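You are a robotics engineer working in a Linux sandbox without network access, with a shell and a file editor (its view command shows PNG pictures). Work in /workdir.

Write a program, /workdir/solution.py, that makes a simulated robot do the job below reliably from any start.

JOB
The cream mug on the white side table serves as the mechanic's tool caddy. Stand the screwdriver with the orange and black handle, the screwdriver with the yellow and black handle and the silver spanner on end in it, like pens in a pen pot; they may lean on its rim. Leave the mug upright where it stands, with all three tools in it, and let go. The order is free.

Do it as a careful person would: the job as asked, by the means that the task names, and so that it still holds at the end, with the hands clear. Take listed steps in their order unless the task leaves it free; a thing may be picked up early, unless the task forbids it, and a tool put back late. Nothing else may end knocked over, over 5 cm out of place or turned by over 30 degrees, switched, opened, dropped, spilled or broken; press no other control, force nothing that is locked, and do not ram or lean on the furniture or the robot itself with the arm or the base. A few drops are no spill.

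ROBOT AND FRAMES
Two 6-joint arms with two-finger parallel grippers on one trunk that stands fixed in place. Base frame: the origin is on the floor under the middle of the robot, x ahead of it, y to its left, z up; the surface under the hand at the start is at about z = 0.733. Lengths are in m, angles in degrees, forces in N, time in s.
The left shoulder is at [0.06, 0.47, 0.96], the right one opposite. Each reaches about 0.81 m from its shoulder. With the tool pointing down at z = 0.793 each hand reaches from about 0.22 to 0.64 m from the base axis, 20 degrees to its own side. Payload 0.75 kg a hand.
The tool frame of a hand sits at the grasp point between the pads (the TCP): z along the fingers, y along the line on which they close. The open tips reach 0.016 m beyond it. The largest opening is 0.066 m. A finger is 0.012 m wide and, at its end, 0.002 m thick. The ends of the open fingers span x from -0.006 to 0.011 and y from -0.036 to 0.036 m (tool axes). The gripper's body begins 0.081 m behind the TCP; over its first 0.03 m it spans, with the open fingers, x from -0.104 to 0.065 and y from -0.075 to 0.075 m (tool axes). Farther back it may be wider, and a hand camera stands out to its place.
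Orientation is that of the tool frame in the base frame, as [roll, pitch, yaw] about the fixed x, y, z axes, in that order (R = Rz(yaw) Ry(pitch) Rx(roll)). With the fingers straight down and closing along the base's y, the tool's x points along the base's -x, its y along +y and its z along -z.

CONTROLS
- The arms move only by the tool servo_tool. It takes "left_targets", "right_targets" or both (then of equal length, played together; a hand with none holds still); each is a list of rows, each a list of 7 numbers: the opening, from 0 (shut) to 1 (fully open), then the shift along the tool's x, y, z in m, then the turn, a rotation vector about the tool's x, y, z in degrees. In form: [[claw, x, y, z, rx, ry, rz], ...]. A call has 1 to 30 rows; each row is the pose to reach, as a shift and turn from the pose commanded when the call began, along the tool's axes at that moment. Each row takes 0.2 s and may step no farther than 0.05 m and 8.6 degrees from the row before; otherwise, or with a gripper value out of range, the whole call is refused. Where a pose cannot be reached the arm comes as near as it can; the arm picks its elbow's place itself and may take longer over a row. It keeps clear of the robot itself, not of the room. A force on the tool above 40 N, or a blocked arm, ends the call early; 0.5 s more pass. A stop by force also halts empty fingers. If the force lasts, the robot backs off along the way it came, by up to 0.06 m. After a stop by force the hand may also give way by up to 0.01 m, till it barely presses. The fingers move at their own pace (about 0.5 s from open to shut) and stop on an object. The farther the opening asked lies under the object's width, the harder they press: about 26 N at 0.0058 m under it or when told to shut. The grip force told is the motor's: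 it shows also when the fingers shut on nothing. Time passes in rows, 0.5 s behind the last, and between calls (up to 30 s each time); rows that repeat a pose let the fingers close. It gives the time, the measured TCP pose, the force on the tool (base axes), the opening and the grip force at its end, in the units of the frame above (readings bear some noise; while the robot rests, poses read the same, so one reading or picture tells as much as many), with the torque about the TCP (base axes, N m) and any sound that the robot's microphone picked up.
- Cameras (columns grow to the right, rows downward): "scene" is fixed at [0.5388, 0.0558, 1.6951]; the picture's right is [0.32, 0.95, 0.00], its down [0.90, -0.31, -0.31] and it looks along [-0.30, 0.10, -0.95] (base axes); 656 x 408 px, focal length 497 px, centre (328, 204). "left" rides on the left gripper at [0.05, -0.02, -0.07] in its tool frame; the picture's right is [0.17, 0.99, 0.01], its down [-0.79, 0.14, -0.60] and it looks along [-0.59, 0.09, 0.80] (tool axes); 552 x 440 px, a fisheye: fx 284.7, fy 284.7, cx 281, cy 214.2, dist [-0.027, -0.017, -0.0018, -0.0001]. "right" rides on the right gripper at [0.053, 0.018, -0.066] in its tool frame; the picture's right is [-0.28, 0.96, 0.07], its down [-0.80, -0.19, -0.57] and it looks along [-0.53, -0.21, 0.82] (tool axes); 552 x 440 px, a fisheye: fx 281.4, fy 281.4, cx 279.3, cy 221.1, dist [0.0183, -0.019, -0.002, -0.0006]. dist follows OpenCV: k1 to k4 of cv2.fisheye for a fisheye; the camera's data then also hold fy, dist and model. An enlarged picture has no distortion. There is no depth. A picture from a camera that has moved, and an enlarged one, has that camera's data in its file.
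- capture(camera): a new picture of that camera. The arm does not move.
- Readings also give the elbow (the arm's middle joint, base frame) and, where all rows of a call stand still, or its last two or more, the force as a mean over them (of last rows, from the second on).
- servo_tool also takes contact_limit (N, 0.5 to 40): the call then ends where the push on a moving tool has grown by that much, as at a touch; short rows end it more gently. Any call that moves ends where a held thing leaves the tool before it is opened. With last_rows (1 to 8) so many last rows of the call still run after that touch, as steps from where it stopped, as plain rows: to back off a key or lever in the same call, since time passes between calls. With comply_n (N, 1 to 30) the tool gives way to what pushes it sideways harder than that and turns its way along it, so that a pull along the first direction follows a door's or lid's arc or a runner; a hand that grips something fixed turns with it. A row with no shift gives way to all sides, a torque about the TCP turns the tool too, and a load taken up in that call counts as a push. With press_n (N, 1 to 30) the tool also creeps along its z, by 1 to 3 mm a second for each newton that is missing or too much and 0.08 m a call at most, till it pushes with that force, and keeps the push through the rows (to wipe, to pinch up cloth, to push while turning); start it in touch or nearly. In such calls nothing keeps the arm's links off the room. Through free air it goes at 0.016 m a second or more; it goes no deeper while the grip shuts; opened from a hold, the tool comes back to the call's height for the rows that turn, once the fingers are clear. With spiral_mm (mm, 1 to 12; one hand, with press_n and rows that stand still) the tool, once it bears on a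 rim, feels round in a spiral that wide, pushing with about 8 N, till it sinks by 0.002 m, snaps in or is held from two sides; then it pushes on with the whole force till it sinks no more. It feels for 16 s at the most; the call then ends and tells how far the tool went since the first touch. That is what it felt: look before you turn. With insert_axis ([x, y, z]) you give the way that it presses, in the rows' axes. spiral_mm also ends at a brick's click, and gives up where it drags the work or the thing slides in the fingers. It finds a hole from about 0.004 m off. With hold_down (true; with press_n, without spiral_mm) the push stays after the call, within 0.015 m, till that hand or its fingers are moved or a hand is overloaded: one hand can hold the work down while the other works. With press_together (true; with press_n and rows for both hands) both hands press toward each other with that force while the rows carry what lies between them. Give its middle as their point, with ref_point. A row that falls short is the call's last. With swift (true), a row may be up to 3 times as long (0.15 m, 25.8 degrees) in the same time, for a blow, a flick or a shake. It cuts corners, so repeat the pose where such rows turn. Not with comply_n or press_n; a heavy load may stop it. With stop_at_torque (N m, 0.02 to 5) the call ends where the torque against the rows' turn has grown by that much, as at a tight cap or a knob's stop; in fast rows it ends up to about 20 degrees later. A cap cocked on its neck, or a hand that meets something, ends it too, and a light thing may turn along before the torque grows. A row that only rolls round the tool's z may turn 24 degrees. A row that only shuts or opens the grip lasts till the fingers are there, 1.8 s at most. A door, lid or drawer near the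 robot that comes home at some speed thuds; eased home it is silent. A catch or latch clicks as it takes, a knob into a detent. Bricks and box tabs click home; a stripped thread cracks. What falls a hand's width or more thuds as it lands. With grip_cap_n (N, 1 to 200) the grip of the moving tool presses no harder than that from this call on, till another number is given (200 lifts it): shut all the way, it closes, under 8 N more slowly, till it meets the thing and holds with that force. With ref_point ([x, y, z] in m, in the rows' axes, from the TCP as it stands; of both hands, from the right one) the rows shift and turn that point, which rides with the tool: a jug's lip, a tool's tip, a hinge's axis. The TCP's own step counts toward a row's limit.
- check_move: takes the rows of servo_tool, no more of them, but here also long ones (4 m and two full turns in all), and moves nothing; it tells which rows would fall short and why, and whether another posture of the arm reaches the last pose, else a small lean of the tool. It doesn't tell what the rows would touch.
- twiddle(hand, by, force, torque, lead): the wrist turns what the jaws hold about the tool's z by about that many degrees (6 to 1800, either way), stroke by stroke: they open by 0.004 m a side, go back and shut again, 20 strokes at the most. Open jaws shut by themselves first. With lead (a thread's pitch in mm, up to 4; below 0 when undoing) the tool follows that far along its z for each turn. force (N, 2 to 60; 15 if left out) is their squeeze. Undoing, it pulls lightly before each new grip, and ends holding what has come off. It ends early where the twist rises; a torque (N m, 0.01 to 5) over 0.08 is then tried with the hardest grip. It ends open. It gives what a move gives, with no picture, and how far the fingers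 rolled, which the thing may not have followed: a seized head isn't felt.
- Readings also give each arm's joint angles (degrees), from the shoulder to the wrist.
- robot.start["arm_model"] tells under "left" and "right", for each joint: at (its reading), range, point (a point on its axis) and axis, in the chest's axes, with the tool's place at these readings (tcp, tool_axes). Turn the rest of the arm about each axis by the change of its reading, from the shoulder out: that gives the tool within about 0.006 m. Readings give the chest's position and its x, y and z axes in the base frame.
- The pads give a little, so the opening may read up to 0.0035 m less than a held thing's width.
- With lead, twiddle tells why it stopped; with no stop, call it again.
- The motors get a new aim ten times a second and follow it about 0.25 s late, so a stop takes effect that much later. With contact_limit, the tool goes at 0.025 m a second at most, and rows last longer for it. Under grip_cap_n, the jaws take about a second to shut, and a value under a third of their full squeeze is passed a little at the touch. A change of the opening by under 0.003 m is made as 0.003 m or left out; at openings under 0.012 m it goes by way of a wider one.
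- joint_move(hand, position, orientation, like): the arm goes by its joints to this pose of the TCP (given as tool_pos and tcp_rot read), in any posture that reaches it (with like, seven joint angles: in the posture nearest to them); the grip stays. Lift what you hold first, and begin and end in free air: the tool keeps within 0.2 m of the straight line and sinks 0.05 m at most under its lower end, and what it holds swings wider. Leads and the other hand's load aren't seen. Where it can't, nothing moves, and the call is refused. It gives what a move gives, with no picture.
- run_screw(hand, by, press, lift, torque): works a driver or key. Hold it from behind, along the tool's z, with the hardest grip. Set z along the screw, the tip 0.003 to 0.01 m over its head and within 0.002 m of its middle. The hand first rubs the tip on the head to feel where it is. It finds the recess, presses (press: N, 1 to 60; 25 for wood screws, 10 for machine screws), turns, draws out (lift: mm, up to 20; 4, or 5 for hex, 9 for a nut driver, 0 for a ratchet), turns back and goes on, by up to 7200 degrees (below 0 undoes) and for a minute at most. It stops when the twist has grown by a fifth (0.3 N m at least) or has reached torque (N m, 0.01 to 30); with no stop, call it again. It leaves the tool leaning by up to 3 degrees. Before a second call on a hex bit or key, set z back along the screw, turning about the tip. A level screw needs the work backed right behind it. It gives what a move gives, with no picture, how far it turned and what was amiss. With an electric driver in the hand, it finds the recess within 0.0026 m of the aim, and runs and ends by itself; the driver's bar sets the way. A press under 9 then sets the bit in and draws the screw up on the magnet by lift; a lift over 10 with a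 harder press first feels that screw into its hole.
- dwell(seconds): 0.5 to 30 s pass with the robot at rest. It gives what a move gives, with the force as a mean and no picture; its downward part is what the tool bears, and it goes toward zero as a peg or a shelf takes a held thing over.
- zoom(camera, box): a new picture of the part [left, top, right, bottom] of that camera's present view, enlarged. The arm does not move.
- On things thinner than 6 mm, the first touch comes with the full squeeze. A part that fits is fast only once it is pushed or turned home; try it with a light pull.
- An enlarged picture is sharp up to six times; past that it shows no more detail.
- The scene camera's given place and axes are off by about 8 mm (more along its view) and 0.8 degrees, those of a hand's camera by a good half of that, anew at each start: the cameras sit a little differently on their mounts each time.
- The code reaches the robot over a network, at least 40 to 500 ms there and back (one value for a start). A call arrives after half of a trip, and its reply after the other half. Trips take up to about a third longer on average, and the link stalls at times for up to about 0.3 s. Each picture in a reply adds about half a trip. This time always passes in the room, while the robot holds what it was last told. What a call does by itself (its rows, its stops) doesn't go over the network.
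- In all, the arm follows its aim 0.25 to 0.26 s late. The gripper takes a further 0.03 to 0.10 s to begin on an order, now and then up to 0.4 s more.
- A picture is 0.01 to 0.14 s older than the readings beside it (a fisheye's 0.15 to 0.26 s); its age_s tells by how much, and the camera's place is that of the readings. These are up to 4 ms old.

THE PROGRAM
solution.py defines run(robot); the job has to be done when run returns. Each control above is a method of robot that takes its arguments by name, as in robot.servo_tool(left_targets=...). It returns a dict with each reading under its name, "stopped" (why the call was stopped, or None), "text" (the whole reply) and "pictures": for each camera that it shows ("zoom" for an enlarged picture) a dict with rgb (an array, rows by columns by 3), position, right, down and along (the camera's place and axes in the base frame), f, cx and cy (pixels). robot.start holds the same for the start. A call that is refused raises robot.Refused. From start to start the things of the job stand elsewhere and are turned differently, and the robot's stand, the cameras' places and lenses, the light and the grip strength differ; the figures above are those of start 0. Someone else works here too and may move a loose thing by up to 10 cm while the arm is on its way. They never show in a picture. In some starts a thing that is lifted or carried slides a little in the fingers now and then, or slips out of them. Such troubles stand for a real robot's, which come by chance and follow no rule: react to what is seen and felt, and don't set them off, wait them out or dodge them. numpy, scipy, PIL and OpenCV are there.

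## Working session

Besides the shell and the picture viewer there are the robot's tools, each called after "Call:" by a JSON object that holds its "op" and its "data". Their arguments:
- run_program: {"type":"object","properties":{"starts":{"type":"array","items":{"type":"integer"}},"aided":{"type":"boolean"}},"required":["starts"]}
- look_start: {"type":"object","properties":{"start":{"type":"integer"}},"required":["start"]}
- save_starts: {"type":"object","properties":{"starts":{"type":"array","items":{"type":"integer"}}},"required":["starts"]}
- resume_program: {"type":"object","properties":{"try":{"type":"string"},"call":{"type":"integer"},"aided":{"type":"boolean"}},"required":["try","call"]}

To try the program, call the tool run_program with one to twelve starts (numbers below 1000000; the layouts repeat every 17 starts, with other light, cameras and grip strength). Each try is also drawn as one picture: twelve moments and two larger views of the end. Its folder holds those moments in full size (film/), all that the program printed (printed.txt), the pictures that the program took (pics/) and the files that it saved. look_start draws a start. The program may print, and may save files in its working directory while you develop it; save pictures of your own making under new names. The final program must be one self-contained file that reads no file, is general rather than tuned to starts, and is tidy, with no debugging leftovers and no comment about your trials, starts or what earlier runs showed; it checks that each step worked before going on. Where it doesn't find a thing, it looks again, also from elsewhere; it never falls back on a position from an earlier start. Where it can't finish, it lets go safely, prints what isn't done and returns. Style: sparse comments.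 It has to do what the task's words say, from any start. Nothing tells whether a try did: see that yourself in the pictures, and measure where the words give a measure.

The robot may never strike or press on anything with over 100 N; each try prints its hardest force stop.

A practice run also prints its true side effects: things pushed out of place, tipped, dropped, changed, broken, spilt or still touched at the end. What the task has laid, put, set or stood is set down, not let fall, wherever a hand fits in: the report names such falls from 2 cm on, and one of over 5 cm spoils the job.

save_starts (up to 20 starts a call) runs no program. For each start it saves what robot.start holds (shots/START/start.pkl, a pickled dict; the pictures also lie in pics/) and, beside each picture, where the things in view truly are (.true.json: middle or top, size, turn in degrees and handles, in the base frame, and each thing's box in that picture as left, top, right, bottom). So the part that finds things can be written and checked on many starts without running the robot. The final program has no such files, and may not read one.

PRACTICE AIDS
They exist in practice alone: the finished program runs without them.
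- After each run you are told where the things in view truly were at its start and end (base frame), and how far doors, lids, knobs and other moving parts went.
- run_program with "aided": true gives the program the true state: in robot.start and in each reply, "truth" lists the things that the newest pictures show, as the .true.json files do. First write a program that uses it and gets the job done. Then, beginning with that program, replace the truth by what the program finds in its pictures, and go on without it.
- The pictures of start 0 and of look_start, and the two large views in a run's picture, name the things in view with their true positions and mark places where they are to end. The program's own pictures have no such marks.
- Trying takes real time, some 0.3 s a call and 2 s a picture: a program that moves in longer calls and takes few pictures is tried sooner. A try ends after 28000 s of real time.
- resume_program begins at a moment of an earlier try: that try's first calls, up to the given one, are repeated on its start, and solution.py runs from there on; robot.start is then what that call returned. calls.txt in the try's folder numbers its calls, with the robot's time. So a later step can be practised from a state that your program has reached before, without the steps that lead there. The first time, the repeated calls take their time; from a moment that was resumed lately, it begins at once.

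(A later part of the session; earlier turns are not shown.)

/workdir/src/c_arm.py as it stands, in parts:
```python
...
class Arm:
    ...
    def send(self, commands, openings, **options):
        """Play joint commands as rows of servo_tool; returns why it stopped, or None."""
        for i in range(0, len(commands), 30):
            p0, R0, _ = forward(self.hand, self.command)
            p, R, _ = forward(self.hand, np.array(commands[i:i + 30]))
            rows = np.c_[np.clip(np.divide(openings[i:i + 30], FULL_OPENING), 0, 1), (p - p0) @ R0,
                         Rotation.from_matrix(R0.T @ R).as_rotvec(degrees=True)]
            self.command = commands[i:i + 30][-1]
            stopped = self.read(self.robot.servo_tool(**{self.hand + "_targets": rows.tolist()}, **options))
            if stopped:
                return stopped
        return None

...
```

```bash
cd /workdir && cat dev/ana.py dev/show.py tmp/v.py dev/common.py dev/t_lean.py dev/t_mug.py dev/t_plan.py dev/t_hand.py; ls runs tmp; du -sh runs
```

```text
exec(open('/workdir/dev/show.py').read().split("if __name__")[0])
def true_axis(t):
    c=np.array(t['centre'])
    if 'screw' in t['name']: d=unit(c-np.array(t['handles'][0]));return c-0.102*d,d
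    d=-(heading(t['yaw'])*np.cos(np.radians(t['tilt']))+UP*np.sin(np.radians(t['tilt'])));return c-0.087*d,d
def true_held(r):
    A=r['arm'];h=Tool(*A['held']).carried_to(A['p'],A['R'])
    c=[t for t in r['truth'] if t['name'][-5:]==h.name[-5:]]
    if not c: return None
    return true_axis(min(c,key=lambda t:norm(t['centre']-h.at(h.kind.length/2))))
exec(open('/workdir/dev/common.py').read())
def load(run):
    R=pickle.load(open(f'/workdir/runs/{run}/log.pkl','rb'))
    return R
def pic_of(r):
    p=dict(r['pic']);p['rgb']=cv2.imdecode(p['rgb'],1);return p
def render(r,plain=False):
    p=pic_of(r);v=View(p,r['white']);im=p['rgb'].copy()
    for f in ([] if plain else r['fits']):
        if f[0]=='tool': draw_tool(im,v,Tool(f[1],f[2],f[3]),(0,255,0),2)
        elif f[0]=='mug2':
            Q=MugFix.tilt(f[1]);dots(im,v,f[1][:3]+MUG_INNER*RIM@Q.T,(255,0,255),2);dots(im,v,f[1][:3]+(0.0335*RIM-MUG_DEPTH*UP)@Q.T,(0,255,255),2)
        else: draw_mug(im,v,f[1],(255,0,255),2)
    return im
if __name__=='__main__':
    ims=[]
    for run in sys.argv[1].split(','):
        R=load(run);sel=sys.argv[2].split(',')
        for r in R:
            if str(r['i']) in sel or r['tag'] in sel or any('-' in s and s[0].isdigit() and int(s.split('-')[0])<=r['i']<=int(s.split('-')[1]) for s in sel):
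                if r['fits'] or len(sys.argv)>4: ims.append((f"{run[9:]}:{r['i']} "+' '.join('%.2f'%(f[4] if f[0]=='tool' else f[2]) for f in r['fits']),render(r)))
    cols=int(sys.argv[3]);w=min(1800//cols,660);montage(ims,cols,'/workdir/tmp/a.png',w=w,h=int(w*0.8))
exec(open('/workdir/dev/ana.py').read())
ims=[]
for a in sys.argv[2:]:
    run,i=a.split(':');r=load(run)[int(i)];ims.append((a,render(r,plain=sys.argv[1]=='p')))
montage(ims,min(4,len(ims)),'/workdir/tmp/a.png',w=450,h=450 if ims[0][1].shape[0]==552 else 360)
import sys,pickle,json,time,glob
sys.path.insert(0,'/workdir/dev')
from mont import montage
for f in sorted(glob.glob('/workdir/src/*.py')): exec(compile(open(f).read(),f,'exec'))
np.set_printoptions(precision=4,suppress=True,linewidth=200)
def truth_world(T):
    w=World();names=iter(['yellow screwdriver','orange screwdriver'])
    for t in T:
        if t['name']=='rod pot': w.mug=np.array(t['top'])-0.007*UP;w.height=w.mug[2];w.mug_handle=heading(t['yaw'])
    for t in T:
        if t['name']=='spanner': w.lying['spanner']=flat_tool('spanner',np.array(t['centre']),t['yaw']+180,w.height)
        if 'screw' in t['name']: n=next(names);w.lying[n]=flat_tool(n,np.array(t['centre']),t['yaw'],w.height)
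    return w
def dots(im,v,P,c=(0,255,0),r=1):
    for u in v.project(P).reshape(-1,2):
        if np.abs(u).max()<5000: cv2.circle(im,tuple(np.round(u*4).astype(int)),r*4,c,-1,cv2.LINE_AA,2)
def draw_tool(im,v,t,c=(0,255,0),r=1):
    if t.kind is SPANNER: dots(im,v,t.end+SPANNER_POINTS@t.axes.T,c,r)
    else:
        s=np.linspace(0,0.204,35);sd=unit(np.cross(t.axis,v.eye-t.end))
        for k in (1,-1): dots(im,v,t.along(s)+k*DRIVER.radius(s)[:,None]*sd,c,r)
def draw_mug(im,v,m,c=(0,255,0),r=1): dots(im,v,m+0.094*UP+MUG_INNER*RIM,c,r)
def wrap(a): return (a+180)%360-180
exec(open('/workdir/dev/ana.py').read())
for run in sys.argv[1:]:
    R=load(run);w=truth_world(R[0]['truth'])
    for r in R:
        A=r['arm']
        if r['kind']=='capture' and A and A['held'] and true_held(r):
            h=Tool(*A['held']).carried_to(A['p'],A['R']);e,d=true_held(r)
            rot=np.degrees(np.cross(h.axis,d))
            print(run[9:],r['i'],r['tag'][:6].ljust(6),h.name[:4],np.degrees(A['q']).round().astype(int),'rot(hand)',(rot@A['R']).round(1),'grip err',((e+0.05*d-h.at(0.05))*1000).round(),'true tip',((e+h.kind.length*d-w.mug-0.007*UP)*1000).round())
exec(open('/workdir/dev/ana.py').read());exec(open('/workdir/tmp/mugfit.py').read())
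ims=[]
for run in sys.argv[1:]:
    R=load(run);w=truth_world(R[0]['truth'])
    for r in R:
        if r['tag']=='insert/close_up':
            c=R[r['i']-1];p=pic_of(c);v=View(p,c['white']);add_bare(v,p);t0=time.time()
            rim,tilt,val=fit_mug(v,c['mug']+MUG_HEIGHT*UP,np.array([0.02,0.02,0.012]));dt=time.time()-t0
            up=unit(np.r_[tilt,1]);Q=Rotation.from_rotvec(np.cross(up,UP)).as_matrix()
            f=r['fits'][0];h=Tool(f[1],f[2],f[3]);e,d=true_held(c)
            m=[np.array(t['top']) for t in c['truth'] if t['name']=='rod pot'];m=m[0] if m else w.mug+0.007*UP
            tip=Q@(h.tip-rim)+MUG_DEPTH*UP
            print(run[9:],r['i'],h.name[:4],'%.2f'%val,mug_match(v,rim,tilt,0.0007,True),'tip err(az frame)',((e+h.kind.length*d-m-tip)@turn(UP,bearing(c['arm']['R'][:,2]))*1000).round(),'rot',(np.degrees(np.cross(Q@h.axis,d))@c['arm']['R']).round(1)[1:],'tilt',np.degrees(tilt).round(1),'%.2fs'%dt)
            z=pic_of(r);vz=View(z,c['white']);im=z['rgb'].copy();out=RIM@Q
            dots(im,vz,rim+MUG_INNER*out,(255,0,255),3);dots(im,vz,rim+FLOOR_R*out-MUG_DEPTH*up,(0,255,255),3);dots(im,vz,h.tip,(0,255,0),5);dots(im,vz,rim+Q.T@(e+h.kind.length*d-m-MUG_DEPTH*UP),(255,0,0),5);ims.append((f"{run[9:]}:{r['i']}",im))
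montage(ims,9,'/workdir/tmp/a.png',w=210,h=210)
exec(open('/workdir/dev/common.py').read())
def desc(g):
    z=g.R[:,2];return 's%.3f %s pitch %.0f roll %.0f sw %.0f'%(g.station,'A' if g.R[0,0]<0 else 'B',np.degrees(np.arcsin(z[0])),np.degrees(np.arctan2(z[1],-z[2])),np.degrees(np.arcsin(g.R[0,1])))
for i in range(int(sys.argv[1]),int(sys.argv[2])):
    s=pickle.load(open(f'shots/{i}/start.pkl','rb'));w=truth_world(json.load(open(f'shots/{i}/pics/000_scene.true.json'))['things'])
    w.overview=View(s['pictures']['scene'])
    m=(w.overview.layers['table']>0.5).astype(np.uint8);m=cv2.morphologyEx(m,cv2.MORPH_OPEN,np.ones((9,9)));c=max(cv2.findContours(m,0,2)[0],key=cv2.contourArea)
    w.overview.layers['table']=cv2.fillConvexPoly(np.zeros(m.shape,np.float32),cv2.convexHull(c),1.0)
    print('layout',i,'mug',w.mug[:2])
    t0=time.time()
    for n in KINDS:
        for step in range(4):
            t=w.lying[n];std=DIRECT[t.kind][0]
            ins={h:plan_insertion(w,h,t.seen_from(*std.pose(t)))[1] for h in HANDS}
            gs={h:best_grasp(w,h,t,DIRECT[t.kind]) for h in HANDS}
            h=min(HANDS,key=lambda h:ins[h]+min(gs[h][1],4));g,c=gs[h]
            if c>2:
                rc,rh,rg=plan_relay(w,t,h)
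                if rc<c:
                    pl,pc=plan_place(w,rh,t,rg,h);print('   ',n[:6],'relay',rh,desc(rg),'cost %.1f+%.1f (direct %.1f)'%(rc-pc,pc,c),t.at(0.05)[:2],'%.0f'%bearing(t.axis),'->',pl.at(0.05)[:2],'%.0f'%bearing(pl.axis));w.lying[n]=pl;continue
            if not np.isfinite(c): print('   ',n,'STUCK');break
            held=t.seen_from(*g.pose(t));way,ic=plan_insertion(w,h,held)
            q=inverse(h,w.mug+way.tcp(held,-MUG_DEPTH),way.R);cs,rs=held.carried_to(w.mug+way.tcp(held,-MUG_DEPTH),way.R).balls(40)
            print('   ',n[:6],'direct',h,desc(g),'cost %.1f | ins %.1f az %.0f lean %.0f aside %.0f'%(c,ic,bearing(way.R[:,2]),bearing(way.lean),norm(way.aside)*1000),np.degrees(q).round(),'gap %.0f'%(1000*w.clearance(h,q,0.05,skip=['mug'])),[round(1000*(o.distance(cs)-rs).min()) for o in w.standing.values()])
            del w.lying[n];w.standing[n]=way.outcome(n,w.mug);break
    print('    %.1fs'%(time.time()-t0))
exec(open('/workdir/dev/common.py').read())
ims=[]
for r in sys.argv[1:]:
    P=pickle.load(open(f'runs/{r}/log.pkl','rb'))
    w=truth_world(P[0][5]);names=iter(KINDS)
    for tag,pic,p,R,width,T in P:
        t0=time.time()
        if tag=='hover':
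            n=next(names);t=w.lying[n].varied(np.array([0.02,0.02,0,3,0]),0.05);v=View(pic);white=v.white
            t,sc=refit_tool(v,t,0.05,np.array([0.045,0.045,0.02,10,7]),np.array([0.02,0.02,0.03,0.02,0.05]))
        elif tag in('low','closed'):
            v=View(pic,white);t,sc=refit_tool(v,t,0.05,np.array([0.01,0.01,0.01,5,5]),np.array([0.02,0.02,0.02,0.02,0.03]));held=t.seen_from(p,R)
        elif tag in('lifted','pre','in'):
            v=View(pic,white);t,sc=refit_tool(v,held.carried_to(p,R),0.05,np.array([0.015,0.004,0.008,3,12]),np.array([0.02,0.02,0.02,0.02,0.03]))
        else: continue
        h=t.seen_from(p,R)
        print(r,n[:6],tag.ljust(7),'%.2f'%sc,(h.at(0.05)*1000).round(1),h.axis.round(3),'tip',(h.tip*1000).round(1),'world',(t.at(0.05)*1000).round(1),'%.2fs'%(time.time()-t0))
        im=pic['rgb'].copy();draw_tool(im,v,t,r=2);ims.append((tag,im))
montage(ims,6,w=300,h=240)
runs:
002_start0
003_start0
004_start12
004_start14
004_start9
005_start4
005_start9
006_start14
006_start4
006_start8
006_start9
007_start0
007_start1
007_start10
007_start11
007_start12
007_start13
007_start14
007_start2
007_start3
007_start5
007_start6
007_start7

tmp:
a.png
b.png
err.pkl
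err.py
feas.py
hands.png
meas.py
mugfit.py
ov.py
scenes0.png
scenes1.png
scenes2.png
v.py
917M	runs
```

```bash
cd /workdir && head -70 runs/007_start3/log.txt | cut -c1-220; echo; head -60 runs/007_start12/log.txt | cut -c1-220
```

```text
   4.8 SURVEY
   4.8   pic 0 survey capture scene
   4.8       TRUE mug [368. 247. 746.]
   4.8     mug 0.68 [360.4 255.8 742.2]
   4.8   pic 1 survey/close_up zoom scene
   4.8     handle 180
   4.8     lying spanne 0.76 [497.5 209.2 751.1] -44
   4.8     lying yellow 0.85 [274.9 -29.3 743.4] -162
   4.8     lying orange 0.85 [450.6 -83.2 744.6] -65
   4.8 PICK left spanner s0.080 A pitch -3 roll 0 sw 0
  10.9   travel left [-31  41  74   1  68  13] err [ 3.4 -0.7  2. ] w 0.0659
  10.9   pic 2 pick capture left
  10.9     fit spanne 0.61 moved [23.2 -2.7  0.2] hand [-23.7  -4.8  82.9] tip [-117.7   -6.7   80.1]
  12.9   line left [507.7 195.5 775. ] err [-0.4 -1.5 -1.1] q [-32  49  68   0  65  14] F [-16.6, 11.0, 3.9] w 0.0659
  12.9   pic 3 pick capture left
  12.9     fit spanne 0.73 moved [-0.9  0.1  1.9] hand [ 0.9  1.6 34.9] tip [-93.1   2.   33.1]
  14.6   line left [507.2 196.2 768.1] err [ 0.  -0.2 -1.6] q [-32  50  67   1  66  13] F [-17.4, 11.0, 3.0] w 0.0359
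  15.8   line left [507.2 196.2 758.3] err [-2.2  1.1 -3. ] q [-32  51  68   0  64  13] F [-4.1, 1.8, 5.2] w 0.0359
  17.9   press moved [ 0.2  0.  -0.1] F [-6.5, 2.3, 8.3] z 755.2
  20.7   grip (0.0,) 0.0125 z 754.9
  22.3   line left [502.1 192.6 804.9] err [ -1.5   7.6 -14.8] q [-32  48  67   0  70  13] F [1.0, -1.4, -8.9] w 0.0125
  22.3   pic 4 pick capture left
  22.3     fit spanne 0.71 moved [-2.3  3.2 -2.5] hand [ 1.   3.2 18.3] tip [-92.5   3.7   8.4]
  22.3 LAY left
  25.6   travel left [-29  44  71   3  66  75] err [-1.8  0.1 -7.5] w 0.0125
  27.1   line left [522.1 230.4 768.9] err [-2.2  1.  -3.4] q [-29  48  73   3  60  75] F [2.3, -0.6, 3.4] w 0.0125
  29.9   press moved [  0.9  -0.2 -10.4] F [-12.1, 5.7, 8.0] z 755.1
  32.8   grip (0.036,) 0.0363 z 755.3
  34.4   line left [520.3 231.5 815.3] err [ -4.3   0.5 -13.2] q [-29  44  72   3  66  75] F [-0.7, 1.2, -8.1] w 0.0363
  34.4 SURVEY
  39.2   travel left [ 40 -30 100   0 100   0] err [ 1.3 -1.2 -3.1] w 0.0363
  39.2   pic 5 survey capture scene
  39.2       TRUE mug [368. 247. 746.]
  39.2     mug 0.69 [360.5 256.1 741. ]
  39.2   pic 6 survey/close_up zoom scene
  39.2     handle 180
  39.2     lying spanne 0.67 [515.2 243.1 752.8] -103
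  39.2     lying yellow 0.86 [274.7 -29.2 744. ] -162
  39.2     lying orange 0.84 [450.5 -83.2 744.7] -65
  39.2 PICK left spanner s0.055 A pitch 11 roll 0 sw 0
  45.2   travel left [-18  38  80 -13  61  90] err [3.6 6.2 0.6] w 0.0659
  45.2   pic 7 pick capture left
  45.2     fit spanne 0.63 moved [ 55.2  17.6 -15. ] hand [-45.3  14.  109.2] tip [-161.6   10.7  134.2]
  47.2   line left [527.8 219.2 805.8] err [-1.6  1.  -1.9] q [-24  45  71 -12  63  85] F [-18.3, 7.6, 2.9] w 0.0659
  48.7   line left [527.8 219.2 760.8] err [-1.4 -0.5 -2.3] q [-24  49  72 -13  58  86] F [4.8, -1.3, 4.1] w 0.0659
  48.7   pic 8 pick capture left
  48.7     fit spanne 0.63 moved [ 4.4 -2.  -2.7] hand [ 1.2 -0.5 39.7] tip [-115.4    0.8   63.1]
  50.3   line left [524.8 215.3 749.3] err [4.3 2.4 7.8] q [-24  49  72 -13  56  86] F [8.9, -1.4, 14.5] w 0.035
  51.6   line left [524.8 215.3 739.5] err [ 5.4  2.  17.4] q [-24  49  72 -13  56  86] F [-4.3, 7.6, 30.0] w 0.0374
  53.6   press moved [-1.5  0.2  0.6] F [10.7, -0.5, 7.4] z 757.5
  53.6 SETBACK the fingers did not get round the spanner pick
  55.9   grip (0.055,) 0.0553 z 757.6
  57.6   line left [528.2 218.  817.6] err [-10.1  -2.6 -16.4] q [-25  45  71 -12  64  84] F [-1.9, 0.3, -9.0] w 0.0553
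  57.6 SURVEY
  62.5   travel left [ 40 -30 100   0 100   0] err [-0.5  1.  -3.3] w 0.0553
  62.5   pic 9 survey capture scene
  62.5       TRUE mug [368. 247. 746.]
  62.5     mug 0.69 [360.4 256.  740.9]
  62.5   pic 10 survey/close_up zoom scene
  62.5     handle 180
  62.5     lying spanne 0.68 [516.3 243.4 750.3] -103
  62.5     lying yellow 0.86 [274.6 -28.8 745.7] -162
  62.5     lying orange 0.85 [450.4 -83.  745.4] -65
  62.5 PICK left spanner s0.055 A pitch 11 roll 0 sw 0
  68.5   travel left [-18  39  80 -12  61  91] err [ 4.5 -1.7 -0.4] w 0.0659
  68.5   pic 11 pick capture left
  68.5     fit spanne 0.61 moved [19.7 13.1  0.3] hand [-5.5  7.6 85.2] tip [-123.     5.9  103.9]
  70.2   line left [532.5 254.8 776.2] err [2.  0.2 0.6] q [-20  46  75 -13  58  90] F [-15.7, 6.5, 4.5] w 0.0659
  70.2   pic 12 pick capture left
  70.2     fit spanne 0.66 moved [-2.7 -1.2  1.6] hand [ 6.7 -3.3 37.3] tip [-110.8   -2.7   56.1]

   5.4 SURVEY
   5.4   pic 0 survey capture scene
   5.4       TRUE mug [492. 148. 742.]
   5.4     mug 0.82 [493.9 154.6 732.1]
   5.4   pic 1 survey/close_up zoom scene
   5.4     handle -100
   5.4     lying spanne 0.68 [505.4 259.2 728.3] 166
   5.4     lying yellow 0.79 [287.4  32.2 725.2] 113
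   5.4     lying orange 0.81 [539.2  -0.8 723.6] 178
   5.4 PICK left spanner s0.130 A pitch -13 roll 0 sw 0
  17.4   travel left [-28  22 106   5  40 163] err [0.7 1.5 0.4] w 0.0659
  17.4   pic 2 pick capture left
  17.4     fit spanne 0.58 moved [  5.5  11.7 -15.7] hand [-30.2  13.7 114.9] tip [-72.4  16.1 102.9]
  19.2   line left [452.7 260.1 825.1] err [ 0.  -0.7  0.2] q [-30  23 107   7  38 156] F [1.2, -0.5, 6.6] w 0.0659
  21.0   line left [452.7 260.1 759.6] err [-0.3 -0.7  0.7] q [-30  32 108   9  28 154] F [4.3, -2.0, 5.9] w 0.0659
  21.0   pic 3 pick capture left
  21.0     fit spanne 0.49 moved [ 3.6 -5.3 -1.6] hand [-9.8 -6.  39.4] tip [-52.3  -5.8  28. ]
  22.6   line left [450.2 266.  749.2] err [ 0.6 -1.4  1.3] q [-30  33 109   9  26 154] F [3.6, -4.9, 14.5] w 0.0356
  23.8   line left [450.2 266.  739.4] err [ 1.  -1.5 10.8] q [-30  33 109  10  25 153] F [-13.1, 4.2, 31.6] w 0.0354
  25.9   press moved [-0.9  0.5  0.8] F [-0.5, -2.8, 8.4] z 751.0
  25.9 SETBACK the fingers did not get round the spanner pick
  28.3   grip (0.055,) 0.0532 z 751.1
  30.1   line left [452.8 273.  811.1] err [ -8.6   0.1 -14.7] q [-29  26 109   7  35 157] F [-2.7, 2.1, -10.1] w 0.0545
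  30.1 SURVEY
  38.4   travel left [ 40 -30 100   0 100   0] err [-0.3  2.1 -1.8] w 0.0545
  38.4   pic 4 survey capture scene
  38.4       TRUE mug [492. 148. 742.]
  38.4     mug 0.82 [493.7 154.5 731.6]
  38.4   pic 5 survey/close_up zoom scene
  38.4     handle -100
  38.4     lying spanne 0.67 [505.6 258.1 731.9] 166
  38.4     lying yellow 0.79 [287.8  32.4 726.9] 113
  38.4     lying orange 0.81 [539.3  -0.9 724.8] 178
  38.4 PICK left spanner s0.130 A pitch -13 roll 0 sw 0
  50.0   travel left [-28  22 106   5  40 163] err [ 1.7  5.8 -1.4] w 0.0656
  50.0   pic 6 pick capture left
  50.0     fit spanne 0.64 moved [ 3.4  9.8 -8.4] hand [-26.   16.9 106.4] tip [-68.7  18.7  95.9]
  51.7   line left [455.4 260.3 823.3] err [-0.1  2.1 -0.4] q [-30  24 107   7  38 157] F [3.7, -0.6, 6.3] w 0.0656
  53.3   line left [455.4 260.3 766.9] err [-0.7  0.1 -0.8] q [-30  31 108   9  30 154] F [4.7, -1.4, 5.1] w 0.0656
  53.3   pic 7 pick capture left
  53.3     fit spanne 0.50 moved [ 3.2 -4.3 -2. ] hand [-8.3 -4.3 38.6] tip [-50.5  -4.3  26.2]
  55.3   line left [453.1 265.2 756.1] err [ 0.1  0.9 -0.5] q [-29  32 108   9  28 155] F [2.8, -3.3, 6.0] w 0.0356
  56.5   line left [453.1 265.2 746.3] err [0.5 0.5 4.3] q [-29  33 109   9  26 154] F [0.2, 1.6, 21.3] w 0.0343
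  58.7   press moved [-0.1  0.1  0.1] F [2.5, 1.1, 13.6] z 750.7
  61.5   grip (0.0,) 0.0119 z 750.7
  63.1   line left [452.  259.7 800.7] err [ -4.8   5.3 -15.9] q [-30  28 108   7  33 156] F [-3.7, 1.1, -10.6] w 0.0119
  63.1   pic 8 pick capture left
  63.1     fit spanne 0.49 moved [-1.9  1.  -0.8] hand [-1.2  1.  25.3] tip [-41.5  -0.1   7.7]
  63.1 LAY left
  66.2   travel left [-33  22 113  16  37 120] err [-5.3 -1.7 -4.5] w 0.0119
  67.8   line left [419.9 273.5 764.7] err [ 1.7 -1.2  3.2] q [-33  28 114  19  30 116] F [2.8, -3.6, 5.4] w 0.0119
  70.8   press moved [ -0.4   0.4 -17.3] F [-0.3, -1.8, 8.1] z 750.6
  73.2   grip (0.036,) 0.0327 z 750.6
  75.0   line left [420.3 280.  810.6] err [ -5.5  -0.8 -10.9] q [-33  23 114  16  38 120] F [-0.7, 1.4, -10.6] w 0.0354
  75.0 SURVEY
  81.8   travel left [ 40 -30 100   0 100   0] err [-0.5 -0.  -0.8] w 0.0354
  81.8   pic 9 survey capture scene
  81.8       TRUE mug [492. 148. 742.]
  81.8     mug 0.82 [493.8 154.7 731.7]
  81.8   pic 10 survey/close_up zoom scene
```

```bash
cd /workdir && python tmp/v.py f 007_start3:3 007_start3:4 007_start3:7 007_start3:8 007_start12:2 007_start12:3 007_start12:7 007_start12:8
```

```text
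(no output)
```

View /workdir/tmp/a.png

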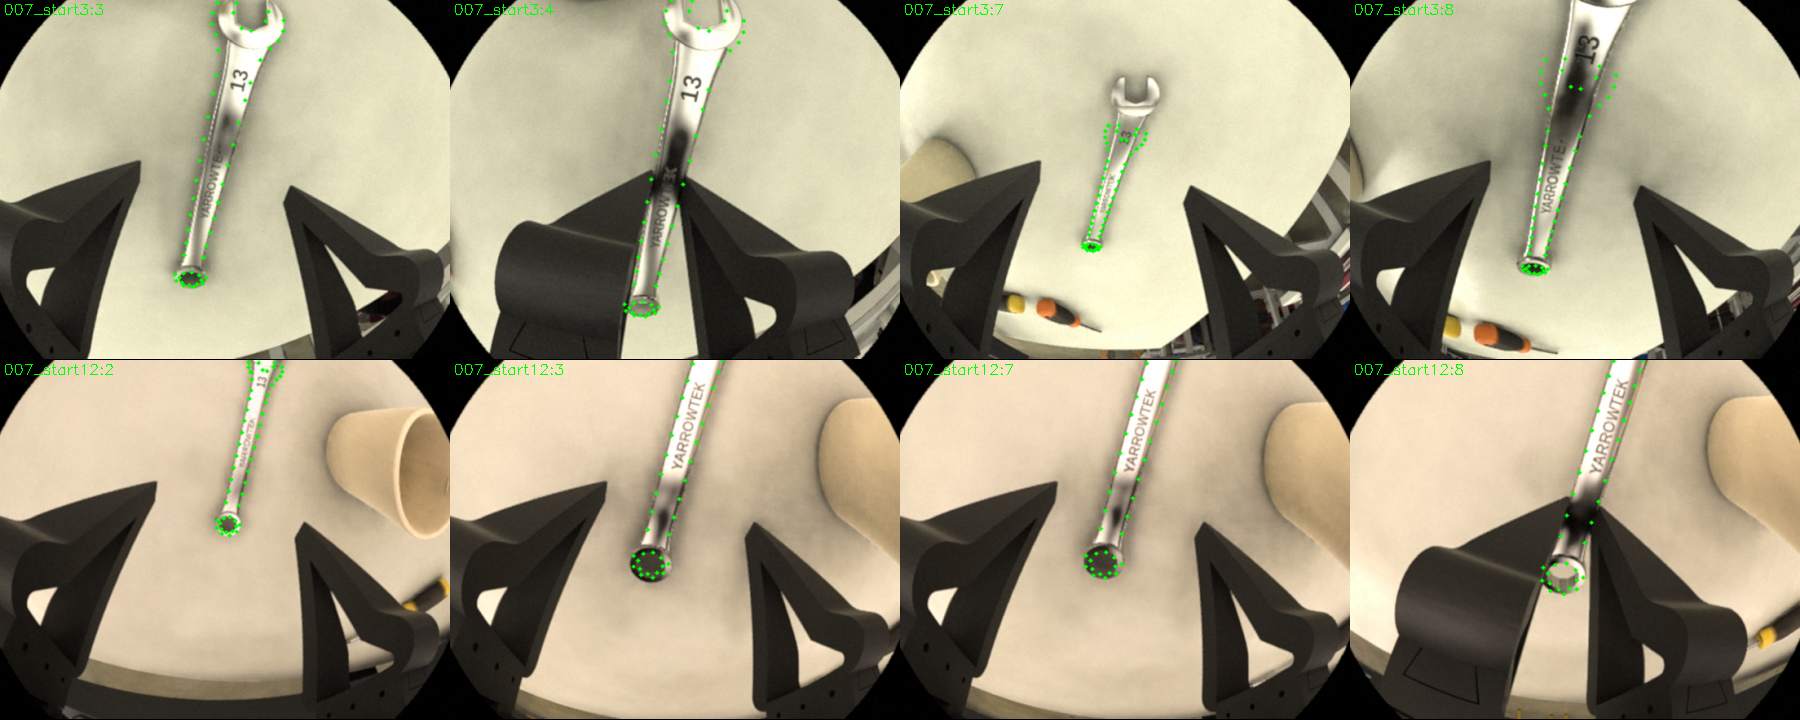

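```bash
cd /workdir && for s in 0 1 2 3 5 6 7 10 11 12 13 14; do echo "== $s"; grep -E "PICK|INSERT|STOP|SETBACK|LAY" runs/007_start$s/log.txt | cut -c1-150 | awk '{printf "%s | ", $0} END {print ""}' | sed 's/  */ /g; s/screwdriver//g; s/servo_tool//g' | cut -c1-1300; done
```

```text
== 0
 4.4 PICK left spanner s0.055 A pitch -13 roll 0 sw 0 | 19.6 LAY left | 34.3 PICK left spanner s0.055 A pitch 11 roll 0 sw 0 | 40.7 SETBACK the spanner is not where it was pick | 48.1 PICK left spanner s0.055 A pitch 11 roll 0 sw 0 | 63.0 INSERT left | 78.5 LAY left | 95.6 PICK left spanner s0.055 A pitch 11 roll 0 sw 0 | 110.3 INSERT left | 124.7 LAY left | 141.8 PICK left spanner s0.055 A pitch 11 roll 0 sw 0 | 156.6 INSERT left | 182.3 PICK right yellow  s0.047 A pitch -13 roll -8 sw 0 | 203.8 LAY right | 221.8 PICK left yellow  s0.047 A pitch 4 roll 0 sw 0 | 238.7 INSERT left | 241.8 STOP  stopped in row 8 (left hand): the held thing left the tool; the commanded pose is now the measured one | 241.8 SETBACK stopped in row 8 (left hand): the held thing left the tool; the commanded pose is now the measured one insert/travel | 247.0 PICK left yellow  s0.047 A pitch 11 roll 0 sw 0 | 264.0 INSERT left | 298.9 PICK left orange  s0.047 A pitch -3 roll 0 sw 0 | 320.5 LAY left | 
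== 1
 5.3 PICK left spanner s0.055 A pitch 11 roll 0 sw 0 | 27.0 INSERT left | 66.2 PICK left yellow  s0.047 A pitch 23 roll 0 sw 0 | 88.2 INSERT left | 130.1 PICK right orange  s0.047 A pitch 11 roll 0 sw 0 | 154.7 LAY right | 173.9 PICK left orange  s0.047 A pitch 11 roll 0 sw 0 | 198.1 INSERT left | 
== 2
 4.6 PICK left spanner s0.055 A pitch 11 roll 0 sw 0 | 25.4 INSERT left | 44.6 LAY left | 61.8 PICK left spanner s0.055 A pitch 11 roll 0 sw 0 | 79.4 INSERT left | 95.0 LAY left | 112.0 PICK left spanner s0.055 A pitch 11 roll 0 sw 0 | 128.5 INSERT left | 143.3 LAY left | 160.4 PICK left spanner s0.055 A pitch 11 roll 0 sw 0 | 177.7 INSERT left | 193.1 LAY left | 210.1 PICK left spanner s0.055 A pitch 11 roll 0 sw 0 | 227.3 INSERT left | 242.3 LAY left | 259.2 PICK left spanner s0.055 A pitch 11 roll 0 sw 0 | 276.1 INSERT left | 291.3 LAY left | 308.3 PICK left spanner s0.055 A pitch 11 roll 0 sw 0 | 324.7 INSERT left | 340.6 LAY left | 357.9 PICK left spanner s0.055 A pitch 11 roll 0 sw 0 | 375.3 INSERT left | 390.6 LAY left | 408.1 PICK left spanner s0.055 A pitch 11 roll 0 sw 0 | 425.3 INSERT left | 
== 3
 4.8 PICK left spanner s0.080 A pitch -3 roll 0 sw 0 | 22.3 LAY left | 39.2 PICK left spanner s0.055 A pitch 11 roll 0 sw 0 | 53.6 SETBACK the fingers did not get round the spanner pick | 62.5 PICK left spanner s0.055 A pitch 11 roll 0 sw 0 | 78.6 INSERT left | 95.8 LAY left | 113.2 PICK left spanner s0.055 A pitch 11 roll 0 sw 0 | 130.1 INSERT left | 145.4 LAY left | 162.1 PICK left spanner s0.055 A pitch 11 roll 0 sw 0 | 179.2 INSERT left | 194.8 LAY left | 211.5 PICK left spanner s0.055 A pitch 11 roll 0 sw 0 | 227.3 INSERT left | 242.6 LAY left | 259.9 PICK left spanner s0.055 A pitch 11 roll 0 sw 0 | 276.2 INSERT left | 291.5 LAY left | 308.5 PICK left spanner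 s0.055 A pitch 11 roll 0 sw 0 | 324.9 INSERT left | 340.2 LAY left | 357.4 PICK left spanner s0.055 A pitch 11 roll 0 sw 0 | 373.0 INSERT left | 
== 5
 4.8 PICK left spanner s0.055 A pitch 11 roll 0 sw 0 | 21.0 INSERT left | 27.9 STOP  stopped in row 27 (left hand): the held thing left the tool; the commanded pose is now the measured one | 27.9 SETBACK stopped in row 27 (left hand): the held thing left the tool; the commanded pose is now the measured one insert/travel | 32.2 PICK left spanner s0.055 B pitch 11 roll 0 sw -0 | 42.2 SETBACK the spanner is not where it was pick | 49.8 PICK left spanner s0.055 B pitch 11 roll 0 sw -0 | 67.9 LAY left | 87.6 PICK left spanner s0.055 A pitch 11 roll 0 sw 0 | 106.6 INSERT left | 122.0 LAY left | 140.4 PICK left spanner s0.055 A pitch 11 roll 0 sw 0 | 158.6 INSERT left | 160.4 STOP  stopped in row 1 (left hand): the held thing left the tool; the commanded pose is now the measured one | 160.4 SETBACK stopped in row 1 (left hand): the held thing left the tool; the commanded pose is now the measured one insert/travel | 169.2 PICK left spanner s0.055 A pitch 11 roll 0 sw 0 | 186.1 INSERT left | 222.1 PICK left yellow  s0.047 A pitch 11 roll 8 sw 0 | 240.6 INSERT left | 274.3 PICK right orange  s0.047 A pitch 11 roll 0 sw 0 | 291.8 INSERT right | 
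== 6
 5.1 PICK left spanner s0.055 A pitch 23 roll 0 sw 0 | 23.0 INSERT left | 40.4 LAY left | 59.9 PICK left spanner s0.055 A pitch 11 roll 0 sw 0 | 76.3 INSERT left | 94.4 LAY left | 114.1 PICK left spanner s0.055 A pitch 11 roll 0 sw 0 | 130.0 INSERT left | 147.3 LAY left | 165.3 PICK left spanner s0.055 A pitch 11 roll 0 sw 0 | 181.3 INSERT left | 184.2 STOP  stopped in row 6 (left hand): the held thing left the tool; the commanded pose is now the measured one | 184.2 SETBACK stopped in row 6 (left hand): the held thing left the tool; the commanded pose is now the measured one insert/travel | 188.8 PICK left spanner s0.055 B pitch -13 roll 0 sw -0 | 195.9 SETBACK the spanner is not where it was pick | 201.9 PICK left spanner s0.055 B pitch -13 roll 0 sw -0 | 209.2 SETBACK the spanner is not where it was pick | 215.5 PICK left spanner s0.055 B pitch -13 roll 0 sw -0 | 222.7 SETBACK the spanner is not where it was pick | 228.8 PICK left spanner s0.055 B pitch -13 roll 0 sw -0 | 236.0 SETBACK the spanner is not where it was pick | 242.0 PICK left spanner s0.055 B pitch -13 roll 0 sw -0 | 249.3 SETBACK the spanner is not where it was pick | 
== 7
 4.4 PICK left spanner s0.055 A pitch -13 roll 0 sw 0 | 20.6 LAY left | 36.8 PICK left spanner s0.055 A pitch 11 roll 0 sw 0 | 52.1 INSERT left | 70.4 LAY left | 88.1 PICK left spanner s0.055 A pitch 11 roll 0 sw 0 | 103.0 INSERT left | 133.1 PICK left yellow  s0.063 A pitch 4 roll 23 sw 0 | 148.4 SETBACK the fingers did not get round the yellow  pick | 156.0 PICK left yellow  s0.047 A pitch 4 roll 23 sw 0 | 174.8 LAY left | 192.9 PICK left yellow  s0.047 A pitch 4 roll 0 sw 0 | 210.1 INSERT left | 236.0 PICK left orange  s0.047 A pitch 23 roll 8 sw 0 | 253.0 INSERT left | 
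== 10
 4.6 PICK left spanner s0.055 B pitch 11 roll 0 sw -0 | 23.6 LAY left | 38.7 PICK left spanner s0.055 A pitch 11 roll 0 sw 0 | 56.9 INSERT left | 75.2 LAY left | 92.7 PICK left spanner s0.055 A pitch 11 roll 0 sw 0 | 111.3 INSERT left | 127.2 LAY left | 144.9 PICK left spanner s0.055 A pitch 11 roll 0 sw 0 | 163.3 INSERT left | 179.3 LAY left | 196.8 PICK left spanner s0.055 A pitch 11 roll 0 sw 0 | 215.2 INSERT left | 230.9 LAY left | 248.7 PICK left spanner s0.055 A pitch 11 roll 0 sw 0 | 265.5 INSERT left | 281.8 LAY left | 299.6 PICK left spanner s0.055 A pitch 11 roll 0 sw 0 | 317.9 INSERT left | 333.8 LAY left | 351.3 PICK left spanner s0.055 A pitch 11 roll 0 sw 0 | 369.8 INSERT left | 386.0 LAY left | 403.4 PICK left spanner s0.055 A pitch 11 roll 0 sw 0 | 421.7 INSERT left | 
== 11
 5.1 PICK left spanner s0.055 A pitch 11 roll 0 sw 0 | 14.3 SETBACK the spanner is not where it was pick | 22.9 PICK left spanner s0.055 A pitch 11 roll 0 sw 0 | 36.0 STOP  stopped in row 2 (left hand): the force on the tool passed its limit at 40 N (the readings are from after the stop); the comm | 38.4 SETBACK the fingers did not get round the spanner pick | 46.2 PICK left spanner s0.055 A pitch 11 roll 0 sw 0 | 66.0 INSERT left | 85.3 LAY left | 103.4 PICK left spanner s0.055 A pitch 11 roll 0 sw 0 | 116.2 STOP  stopped in row 2 (left hand): the force on the tool passed its limit at 40 N (the readings are from after the stop); the comm | 116.2 SETBACK stopped in row 2 (left hand): the force on the tool passed its limit at 40 N (the readings are from after the stop); the commanded pose | 124.7 PICK left spanner s0.055 A pitch 11 roll 0 sw 0 | 136.9 STOP  stopped in row 2 (left hand): the force on the tool passed its limit at 48 N (the readings are from after the stop); the comm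 | 136.9 SETBACK stopped in row 2 (left hand): the force on the tool passed its limit at 48 N (the readings are from after the stop); the commanded pose | 145.6 PICK left spanner s0.055 A pitch 11 roll 0 sw 0 | 161.5 SETBACK the fingers did not get round the spanner pick | 170.3 PICK left spanner s0.055 A
== 12
 5.4 PICK left spanner s0.130 A pitch -13 roll 0 sw 0 | 25.9 SETBACK the fingers did not get round the spanner pick | 38.4 PICK left spanner s0.130 A pitch -13 roll 0 sw 0 | 63.1 LAY left | 81.8 PICK left spanner s0.055 A pitch 11 roll 0 sw 0 | 99.7 SETBACK the fingers did not get round the spanner pick | 110.1 PICK left spanner s0.055 A pitch 11 roll 0 sw 0 | 127.7 SETBACK the fingers did not get round the spanner pick | 138.5 PICK left spanner s0.055 A pitch 11 roll 0 sw 0 | 160.4 INSERT left | 177.3 LAY left | 196.3 PICK left spanner s0.055 A pitch 11 roll 0 sw 0 | 215.0 INSERT left | 234.7 LAY left | 253.6 PICK left spanner s0.055 A pitch 11 roll 0 sw 0 | 272.7 INSERT left | 292.2 LAY left | 310.7 PICK left spanner s0.055 A pitch 11 roll 0 sw 0 | 328.9 INSERT left | 348.6 LAY left | 367.4 PICK left spanner s0.055 A pitch 11 roll 0 sw 0 | 385.3 INSERT left | 
== 13
 3.3 STOP joint_move stopped (right hand): the force on the tool passed its limit at 40 N (the readings are from after the stop); the commanded po | 7.8 PICK left spanner s0.055 A pitch 4 roll 0 sw 0 | 24.5 STOP  stopped in row 5 (left hand): the held thing left the tool; the commanded pose is now the measured one | 24.5 SETBACK stopped in row 5 (left hand): the held thing left the tool; the commanded pose is now the measured one pick | 32.0 PICK left spanner s0.055 A pitch 4 roll 0 sw 0 | 48.6 INSERT left | 64.5 LAY left | 81.4 PICK left spanner s0.055 A pitch 11 roll 0 sw 0 | 98.3 STOP  stopped in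 row 5 (left hand): the held thing left the tool; the commanded pose is now the measured one | 98.3 SETBACK stopped in row 5 (left hand): the held thing left the tool; the commanded pose is now the measured one pick | 102.8 PICK left spanner s0.055 A pitch 11 roll 0 sw 0 | 119.0 INSERT left | 134.9 LAY left | 152.2 PICK left spanner s0.055 A pitch 11 roll 0 sw 0 | 168.2 INSERT left | 197.3 PICK left yellow  s0.047 A pitch 4 roll 8 sw 0 | 215.0 SETBACK the fingers did not get round the yellow  pick | 226.8 PICK left yellow  s0.047 A pitch 4 roll 8 sw 0 | 244.3 SETBACK the fingers did not get round the yellow  pick | 256.0 PICK left yellow  s0.047 A pitch 4 roll 8 sw 0 | 273.4 SETBACK th
== 14
 5.3 PICK left spanner s0.055 A pitch 4 roll 0 sw 0 | 20.9 SETBACK the fingers did not get round the spanner pick | 29.9 PICK left spanner s0.055 A pitch 4 roll 0 sw 0 | 46.0 SETBACK the fingers did not get round the spanner pick | 55.1 PICK left spanner s0.055 A pitch 4 roll 0 sw 0 | 70.8 SETBACK the fingers did not get round the spanner pick | 79.8 PICK left spanner s0.055 A pitch 4 roll 0 sw 0 | 98.9 INSERT left | 101.1 STOP  stopped in row 1 (left hand): the held thing left the tool; the commanded pose is now the measured one | 101.1 SETBACK stopped in row 1 (left hand): the held thing left the tool; the commanded pose is now the measured one insert/travel | 105.5 PICK left spanner s0.055 A pitch 4 roll 0 sw 0 | 125.3 INSERT left | 128.2 STOP  stopped in row 4 (left hand): the held thing left the tool; the commanded pose is now the measured one | 128.2 SETBACK stopped in row 4 (left hand): the held thing left the tool; the commanded pose is now the measured one insert/travel | 132.1 PICK left spanner s0.055 A pitch -13 roll 0 sw 0 | 153.4 LAY left | 169.7 PICK left spanner s0.055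 A pitch 11 roll 0 sw 0 | 179.2 SETBACK the spanner is not where it was pick | 187.7 PICK left spanner s0.055 A pitch 11 roll 0 sw 0 | 207.1 INSERT left | 226.5 LAY left | 245.0 PICK left spanner s0.0
```

```bash
cd /workdir && for s in 0 5 6 13 14; do echo "== $s"; grep -B9 "STOP.*held thing" runs/007_start$s/log.txt | grep -v "pic " | cut -c1-150; done
```

```text
== 0
 231.8   line left [375.3  52.2 778.1] err [0.3 0.7 0.5] q [-53  47  71   0  62 106] F [2.6, -4.2, 5.3] w 0.0548
 233.1   line left [376.6  52.7 754.6] err [-2.3  3.1 -3.7] q [-53  50  72  -1  60 106] F [-10.2, 12.5, 6.2] w 0.0548
 235.0   press moved [ 1.3 -1.4 -0.4] F [-9.5, 12.0, 10.1] z 750.5
 237.1   grip (0.0,) 0.0308 z 750.2
 238.7   line left [376.8  53.1 800.2] err [ -1.4   2.4 -14.3] q [-52  47  70  -1  64 106] F [-0.2, 0.1, -9.8] w 0.0308
 238.7     fit yellow 0.81 moved [-1.4  2.3  4.8] hand [ 1.2  2.3 -1.3] tip [-154.8    0.7   16.4]
 238.7 INSERT left
 238.7   way cost 0.5 az -56 lean -5 entry tip [ -1.2   9.1 108. ] seated tip [-20.1  10.8   0. ]
 241.8   STOP servo_tool stopped in row 8 (left hand): the held thing left the tool; the commanded pose is now the measured one
== 5
  13.7   line left [410.5 346.8 760.5] err [ 1.7 -2.   1.7] q [ -24   30  110   11   47 -136] F [-10.4, 5.6, 4.3] w 0.036
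  15.0   line left [410.5 346.8 750.7] err [-1.7  0.7 -1.4] q [ -24   32  111   12   45 -137] F [1.4, -0.9, 5.4] w 0.036
  17.1   press moved [-0.8  0.4 -5.4] F [0.0, 0.9, 12.2] z 743.9
  19.3   grip (0.0,) 0.0144 z 743.8
  21.0   line left [405.1 347.1 793.8] err [ -3.2   1.9 -10.8] q [ -24   27  110   11   52 -135] F [-0.8, 0.1, -10.8] w 0.0144
  21.0     fit spanne 0.43 moved [-3.3  5.3 -4.8] hand [ 5.7  5.3 17.5] tip [-105.2   13.9   59.9]
  21.0 INSERT left
  21.0   way cost 0.0 az 40 lean 40 entry tip [ -1.5  -1.3 108. ] seated tip [-16.1 -13.5   0. ]
  27.9   STOP servo_tool stopped in row 27 (left hand): the held thing left the tool; the commanded pose is now the measured one
--
 150.9   line left [500.2 261.7 764.4] err [ 2.7 -1.8  0.9] q [-21  40  88 -14  48  78] F [-13.4, 3.9, 5.7] w 0.036
 152.2   line left [500.2 261.7 754.6] err [-2.8  1.3 -1. ] q [-21  41  89 -14  46  78] F [1.4, -1.8, 6.4] w 0.036
 154.3   press moved [ -0.4   0.5 -10.4] F [-3.3, 1.6, 12.7] z 743.2
 157.1   grip (0.0,) 0.0165 z 742.7
 158.6   line left [494.4 262.8 792.7] err [ -3.4   3.9 -15.6] q [-21  38  89 -13  51  76] F [-0.3, 0.1, -9.2] w 0.0177
 158.6     fit spanne 0.34 moved [-10.    1.8 -10.9] hand [10.   1.8 17.3] tip [-102.2    2.8   56.7]
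 158.6 INSERT left
 158.6   way cost 0.0 az 50 lean 50 entry tip [ -1.3  -1.5 108. ] seated tip [-13.5 -16.1   0. ]
 160.4   STOP servo_tool stopped in row 1 (left hand): the held thing left the tool; the commanded pose is now the measured one
== 6
 174.2   line left [462.3 150.2 766.4] err [ 2.5 -0.1  0.7] q [-42  45  79  13  53 -80] F [-10.0, 11.2, 5.6] w 0.0358
 175.5   line left [462.3 150.2 756.6] err [-1.1  3.4 -0.9] q [-42  46  80  14  52 -81] F [2.9, -1.6, 5.3] w 0.0358
 177.6   press moved [-0.1 -0.8 -3.9] F [-3.6, 3.9, 10.4] z 751.8
 179.7   grip (0.0,) 0.0141 z 751.3
 181.3   line left [461.8 151.  801.3] err [ -3.8   3.5 -17.4] q [-43  43  79  13  57 -80] F [0.7, 0.9, -9.2] w 0.0141
 181.3     fit spanne 0.43 moved [-0.7  3.8 -5.2] hand [ 1.9  3.8 20.1] tip [-110.     9.8   60.2]
 181.3 INSERT left
 181.3   way cost 0.3 az -133 lean -155 entry tip [  1.8   0.8 108. ] seated tip [19.   8.9  0. ]
 184.2   STOP servo_tool stopped in row 6 (left hand): the held thing left the tool; the commanded pose is now the measured one
== 13
  13.1     fit spanne 0.65 moved [17.9 -8.1  0.6] hand [-13.8  -5.2  82.3] tip [-131.7  -20.9   87. ]
  15.0   line left [554.6 347.7 775.7] err [-1.1  1.2 -1.9] q [ -15   47   73    3   64 -144] F [5.6, -2.1, 4.7] w 0.066
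  15.0     fit spanne 0.77 moved [0.1 5.1 0.9] hand [ 3.4  4.9 35.1] tip [-115.3    3.6   42.4]
  16.8   line left [550.6 344.6 767.8] err [ 0.3 -0.2 -0.6] q [ -15   47   74    3   62 -144] F [6.9, 0.4, 5.9] w 0.036
  17.8   line left [550.6 344.6 758. ] err [-0.5 -0.1  0.1] q [ -15   48   74    3   61 -144] F [4.7, -0.1, 5.8] w 0.036
  19.9   press moved [ 0.3  0.  -0.6] F [-1.6, 0.7, 8.7] z 757.5
  22.0   grip (0.0,) 0.0139 z 756.6
  24.5   STOP servo_tool stopped in row 5 (left hand): the held thing left the tool; the commanded pose is now the measured one
--
  87.1     fit spanne 0.61 moved [10.3 -1.4  7. ] hand [ 5.8  3.8 75.7] tip [-109.9  -13.9   97.3]
  88.8   line left [358.1 122.1 782.9] err [-1.9  1.8 -1.5] q [ -53   40   86   10   62 -136] F [3.3, -3.8, 5.5] w 0.066
  88.8     fit spanne 0.70 moved [-1.   3.5 -4.6] hand [ 8.2  1.2 41.1] tip [-109.2   -0.5   60.7]
  90.5   line left [354.4 121.8 769.5] err [-0.4  1.9 -1.5] q [ -53   41   87   10   60 -136] F [4.3, -3.7, 4.4] w 0.036
  91.6   line left [354.4 121.8 759.7] err [ 1.3 -1.3  1.2] q [ -53   42   86   10   59 -137] F [-9.1, 13.0, 6.6] w 0.036
  93.8   press moved [ 0.4 -1.5 -3.2] F [-6.2, 9.1, 9.9] z 757.7
  96.1   grip (0.0,) 0.0139 z 757.6
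  98.3   STOP servo_tool stopped in row 5 (left hand): the held thing left the tool; the commanded pose is now the measured one
== 14
  90.8   line left [491.9 211.1 764.8] err [ 1.2 -0.7 -2.9] q [-31  43  83   0  50  -3] F [-16.6, 8.7, 4.7] w 0.036
  92.2   line left [491.9 211.1 755. ] err [0.2 0.7 2.1] q [-31  44  83   0  49  -3] F [10.4, -6.8, 14.2] w 0.036
  94.5   press moved [0. 0. 0.] F [7.1, -3.8, 9.5] z 757.1
  97.0   grip (0.0,) 0.0139 z 757.1
  98.9   line left [489.4 208.  807.1] err [ -3.    7.6 -13.6] q [-31  39  84   0  55  -3] F [-0.5, 1.4, -10.1] w 0.0139
  98.9     fit spanne 0.72 moved [ 4.   0.3 -5.7] hand [-3.8  0.3 27.6] tip [-122.7   -1.2   32.3]
  98.9 INSERT left
  98.9   way cost 0.0 az -120 lean -120 entry tip [  1.    1.7 108. ] seated tip [10.5 18.2  0. ]
 101.1   STOP servo_tool stopped in row 1 (left hand): the held thing left the tool; the commanded pose is now the measured one
--
 117.2   line left [481.8 218.6 765.4] err [4.1 1.1 0.8] q [-31  41  87   0  48  -3] F [-16.2, 8.5, 4.5] w 0.036
 118.7   line left [481.8 218.6 755.6] err [-0.1  1.3  1.7] q [-31  42  88   0  47  -3] F [7.3, -2.4, 10.3] w 0.0357
 121.0   press moved [0. 0. 0.] F [5.4, -1.4, 8.6] z 757.3
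 123.6   grip (0.0,) 0.0139 z 757.1
 125.3   line left [478.9 214.9 807.1] err [ -5.1   5.3 -14.3] q [-31  37  87   1  53  -3] F [-3.8, 1.6, -10.0] w 0.0139
 125.3     fit spanne 0.69 moved [ 1.  -1.1 -2.5] hand [-1.1 -1.1 23.7] tip [-120.1    0.3   25. ]
 125.3 INSERT left
 125.3   way cost 0.0 az -120 lean -120 entry tip [  1.    1.7 108. ] seated tip [10.5 18.2  0. ]
 128.2   STOP servo_tool stopped in row 4 (left hand): the held thing left the tool; the commanded pose is now the measured one
```

```bash
cd /workdir && ls runs/007_start5 runs/007_start5/film; cat runs/007_start5/printed.txt | head; grep -h "grip (0.0" runs/00[67]*/log.txt | awk '{print $4}' | sort -n | uniq -c | awk '{printf "%s:%s ", $2,$1}'
```

```text
runs/007_start5:
calls.txt
film
film.png
log.pkl
log.txt
pics
printed.txt
solution.py

runs/007_start5/film:
00_0s.png
01_28s.png
02_50s.png
03_62s.png
04_88s.png
05_107s.png
06_134s.png
07_169s.png
08_201s.png
09_235s.png
10_290s.png
11_323s.png
Setback: stopped in row 27 (left hand): the held thing left the tool; the commanded pose is now the measured one
Setback: the spanner is not where it was
Setback: -29 is not a number from 0 to 440
Setback: stopped in row 1 (left hand): the held thing left the tool; the commanded pose is now the measured one
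0.0119:1 0.0125:1 0.0135:6 0.0136:2 0.0137:1 0.0138:14 0.0139:17 0.014:5 0.0141:3 0.0142:1 0.0143:2 0.0144:1 0.0145:1 0.0146:4 0.0147:2 0.0148:1 0.0153:1 0.0165:1 0.029:1 0.0308:2 0.0311:2 0.0312:1 0.0316:5 0.0318:2 0.0319:2 0.032:1 0.0321:1 0.0324:1 0.0325:1 0.0326:1 0.0327:1 0.0329:1 0.0338:1 0.0346:1 0.0347:2 0.0348:4 0.035:1 0.0351:3 0.0352:1 0.0353:1 0.0354:3 0.0355:1 0.0356:7 0.0357:6 0.0358:2 0.0359:2 0.036:2 0.0363:3 0.0364:1 0.0365:1 0.0435:2 0.0436:1 0.0437:1 0.0439:1 0.0444:1 0.0446:1 0.0448:1 0.0456:1 0.0526:1 0.0532:2 0.0535:1 0.054:1 0.0541:2 0.0544:1 0.0545:1 0.0546:3 0.0548:2 0.0549:5 0.055:1 0.0551:9 0.0553:1 0.0554:7 0.0555:2 0.0556:1 0.0588:1 0.0609:1 0.061:1 0.0611:1 0.0612:2 0.0613:1 0.0615:1 0.0616:4 0.0618:1 0.0627:1 
```

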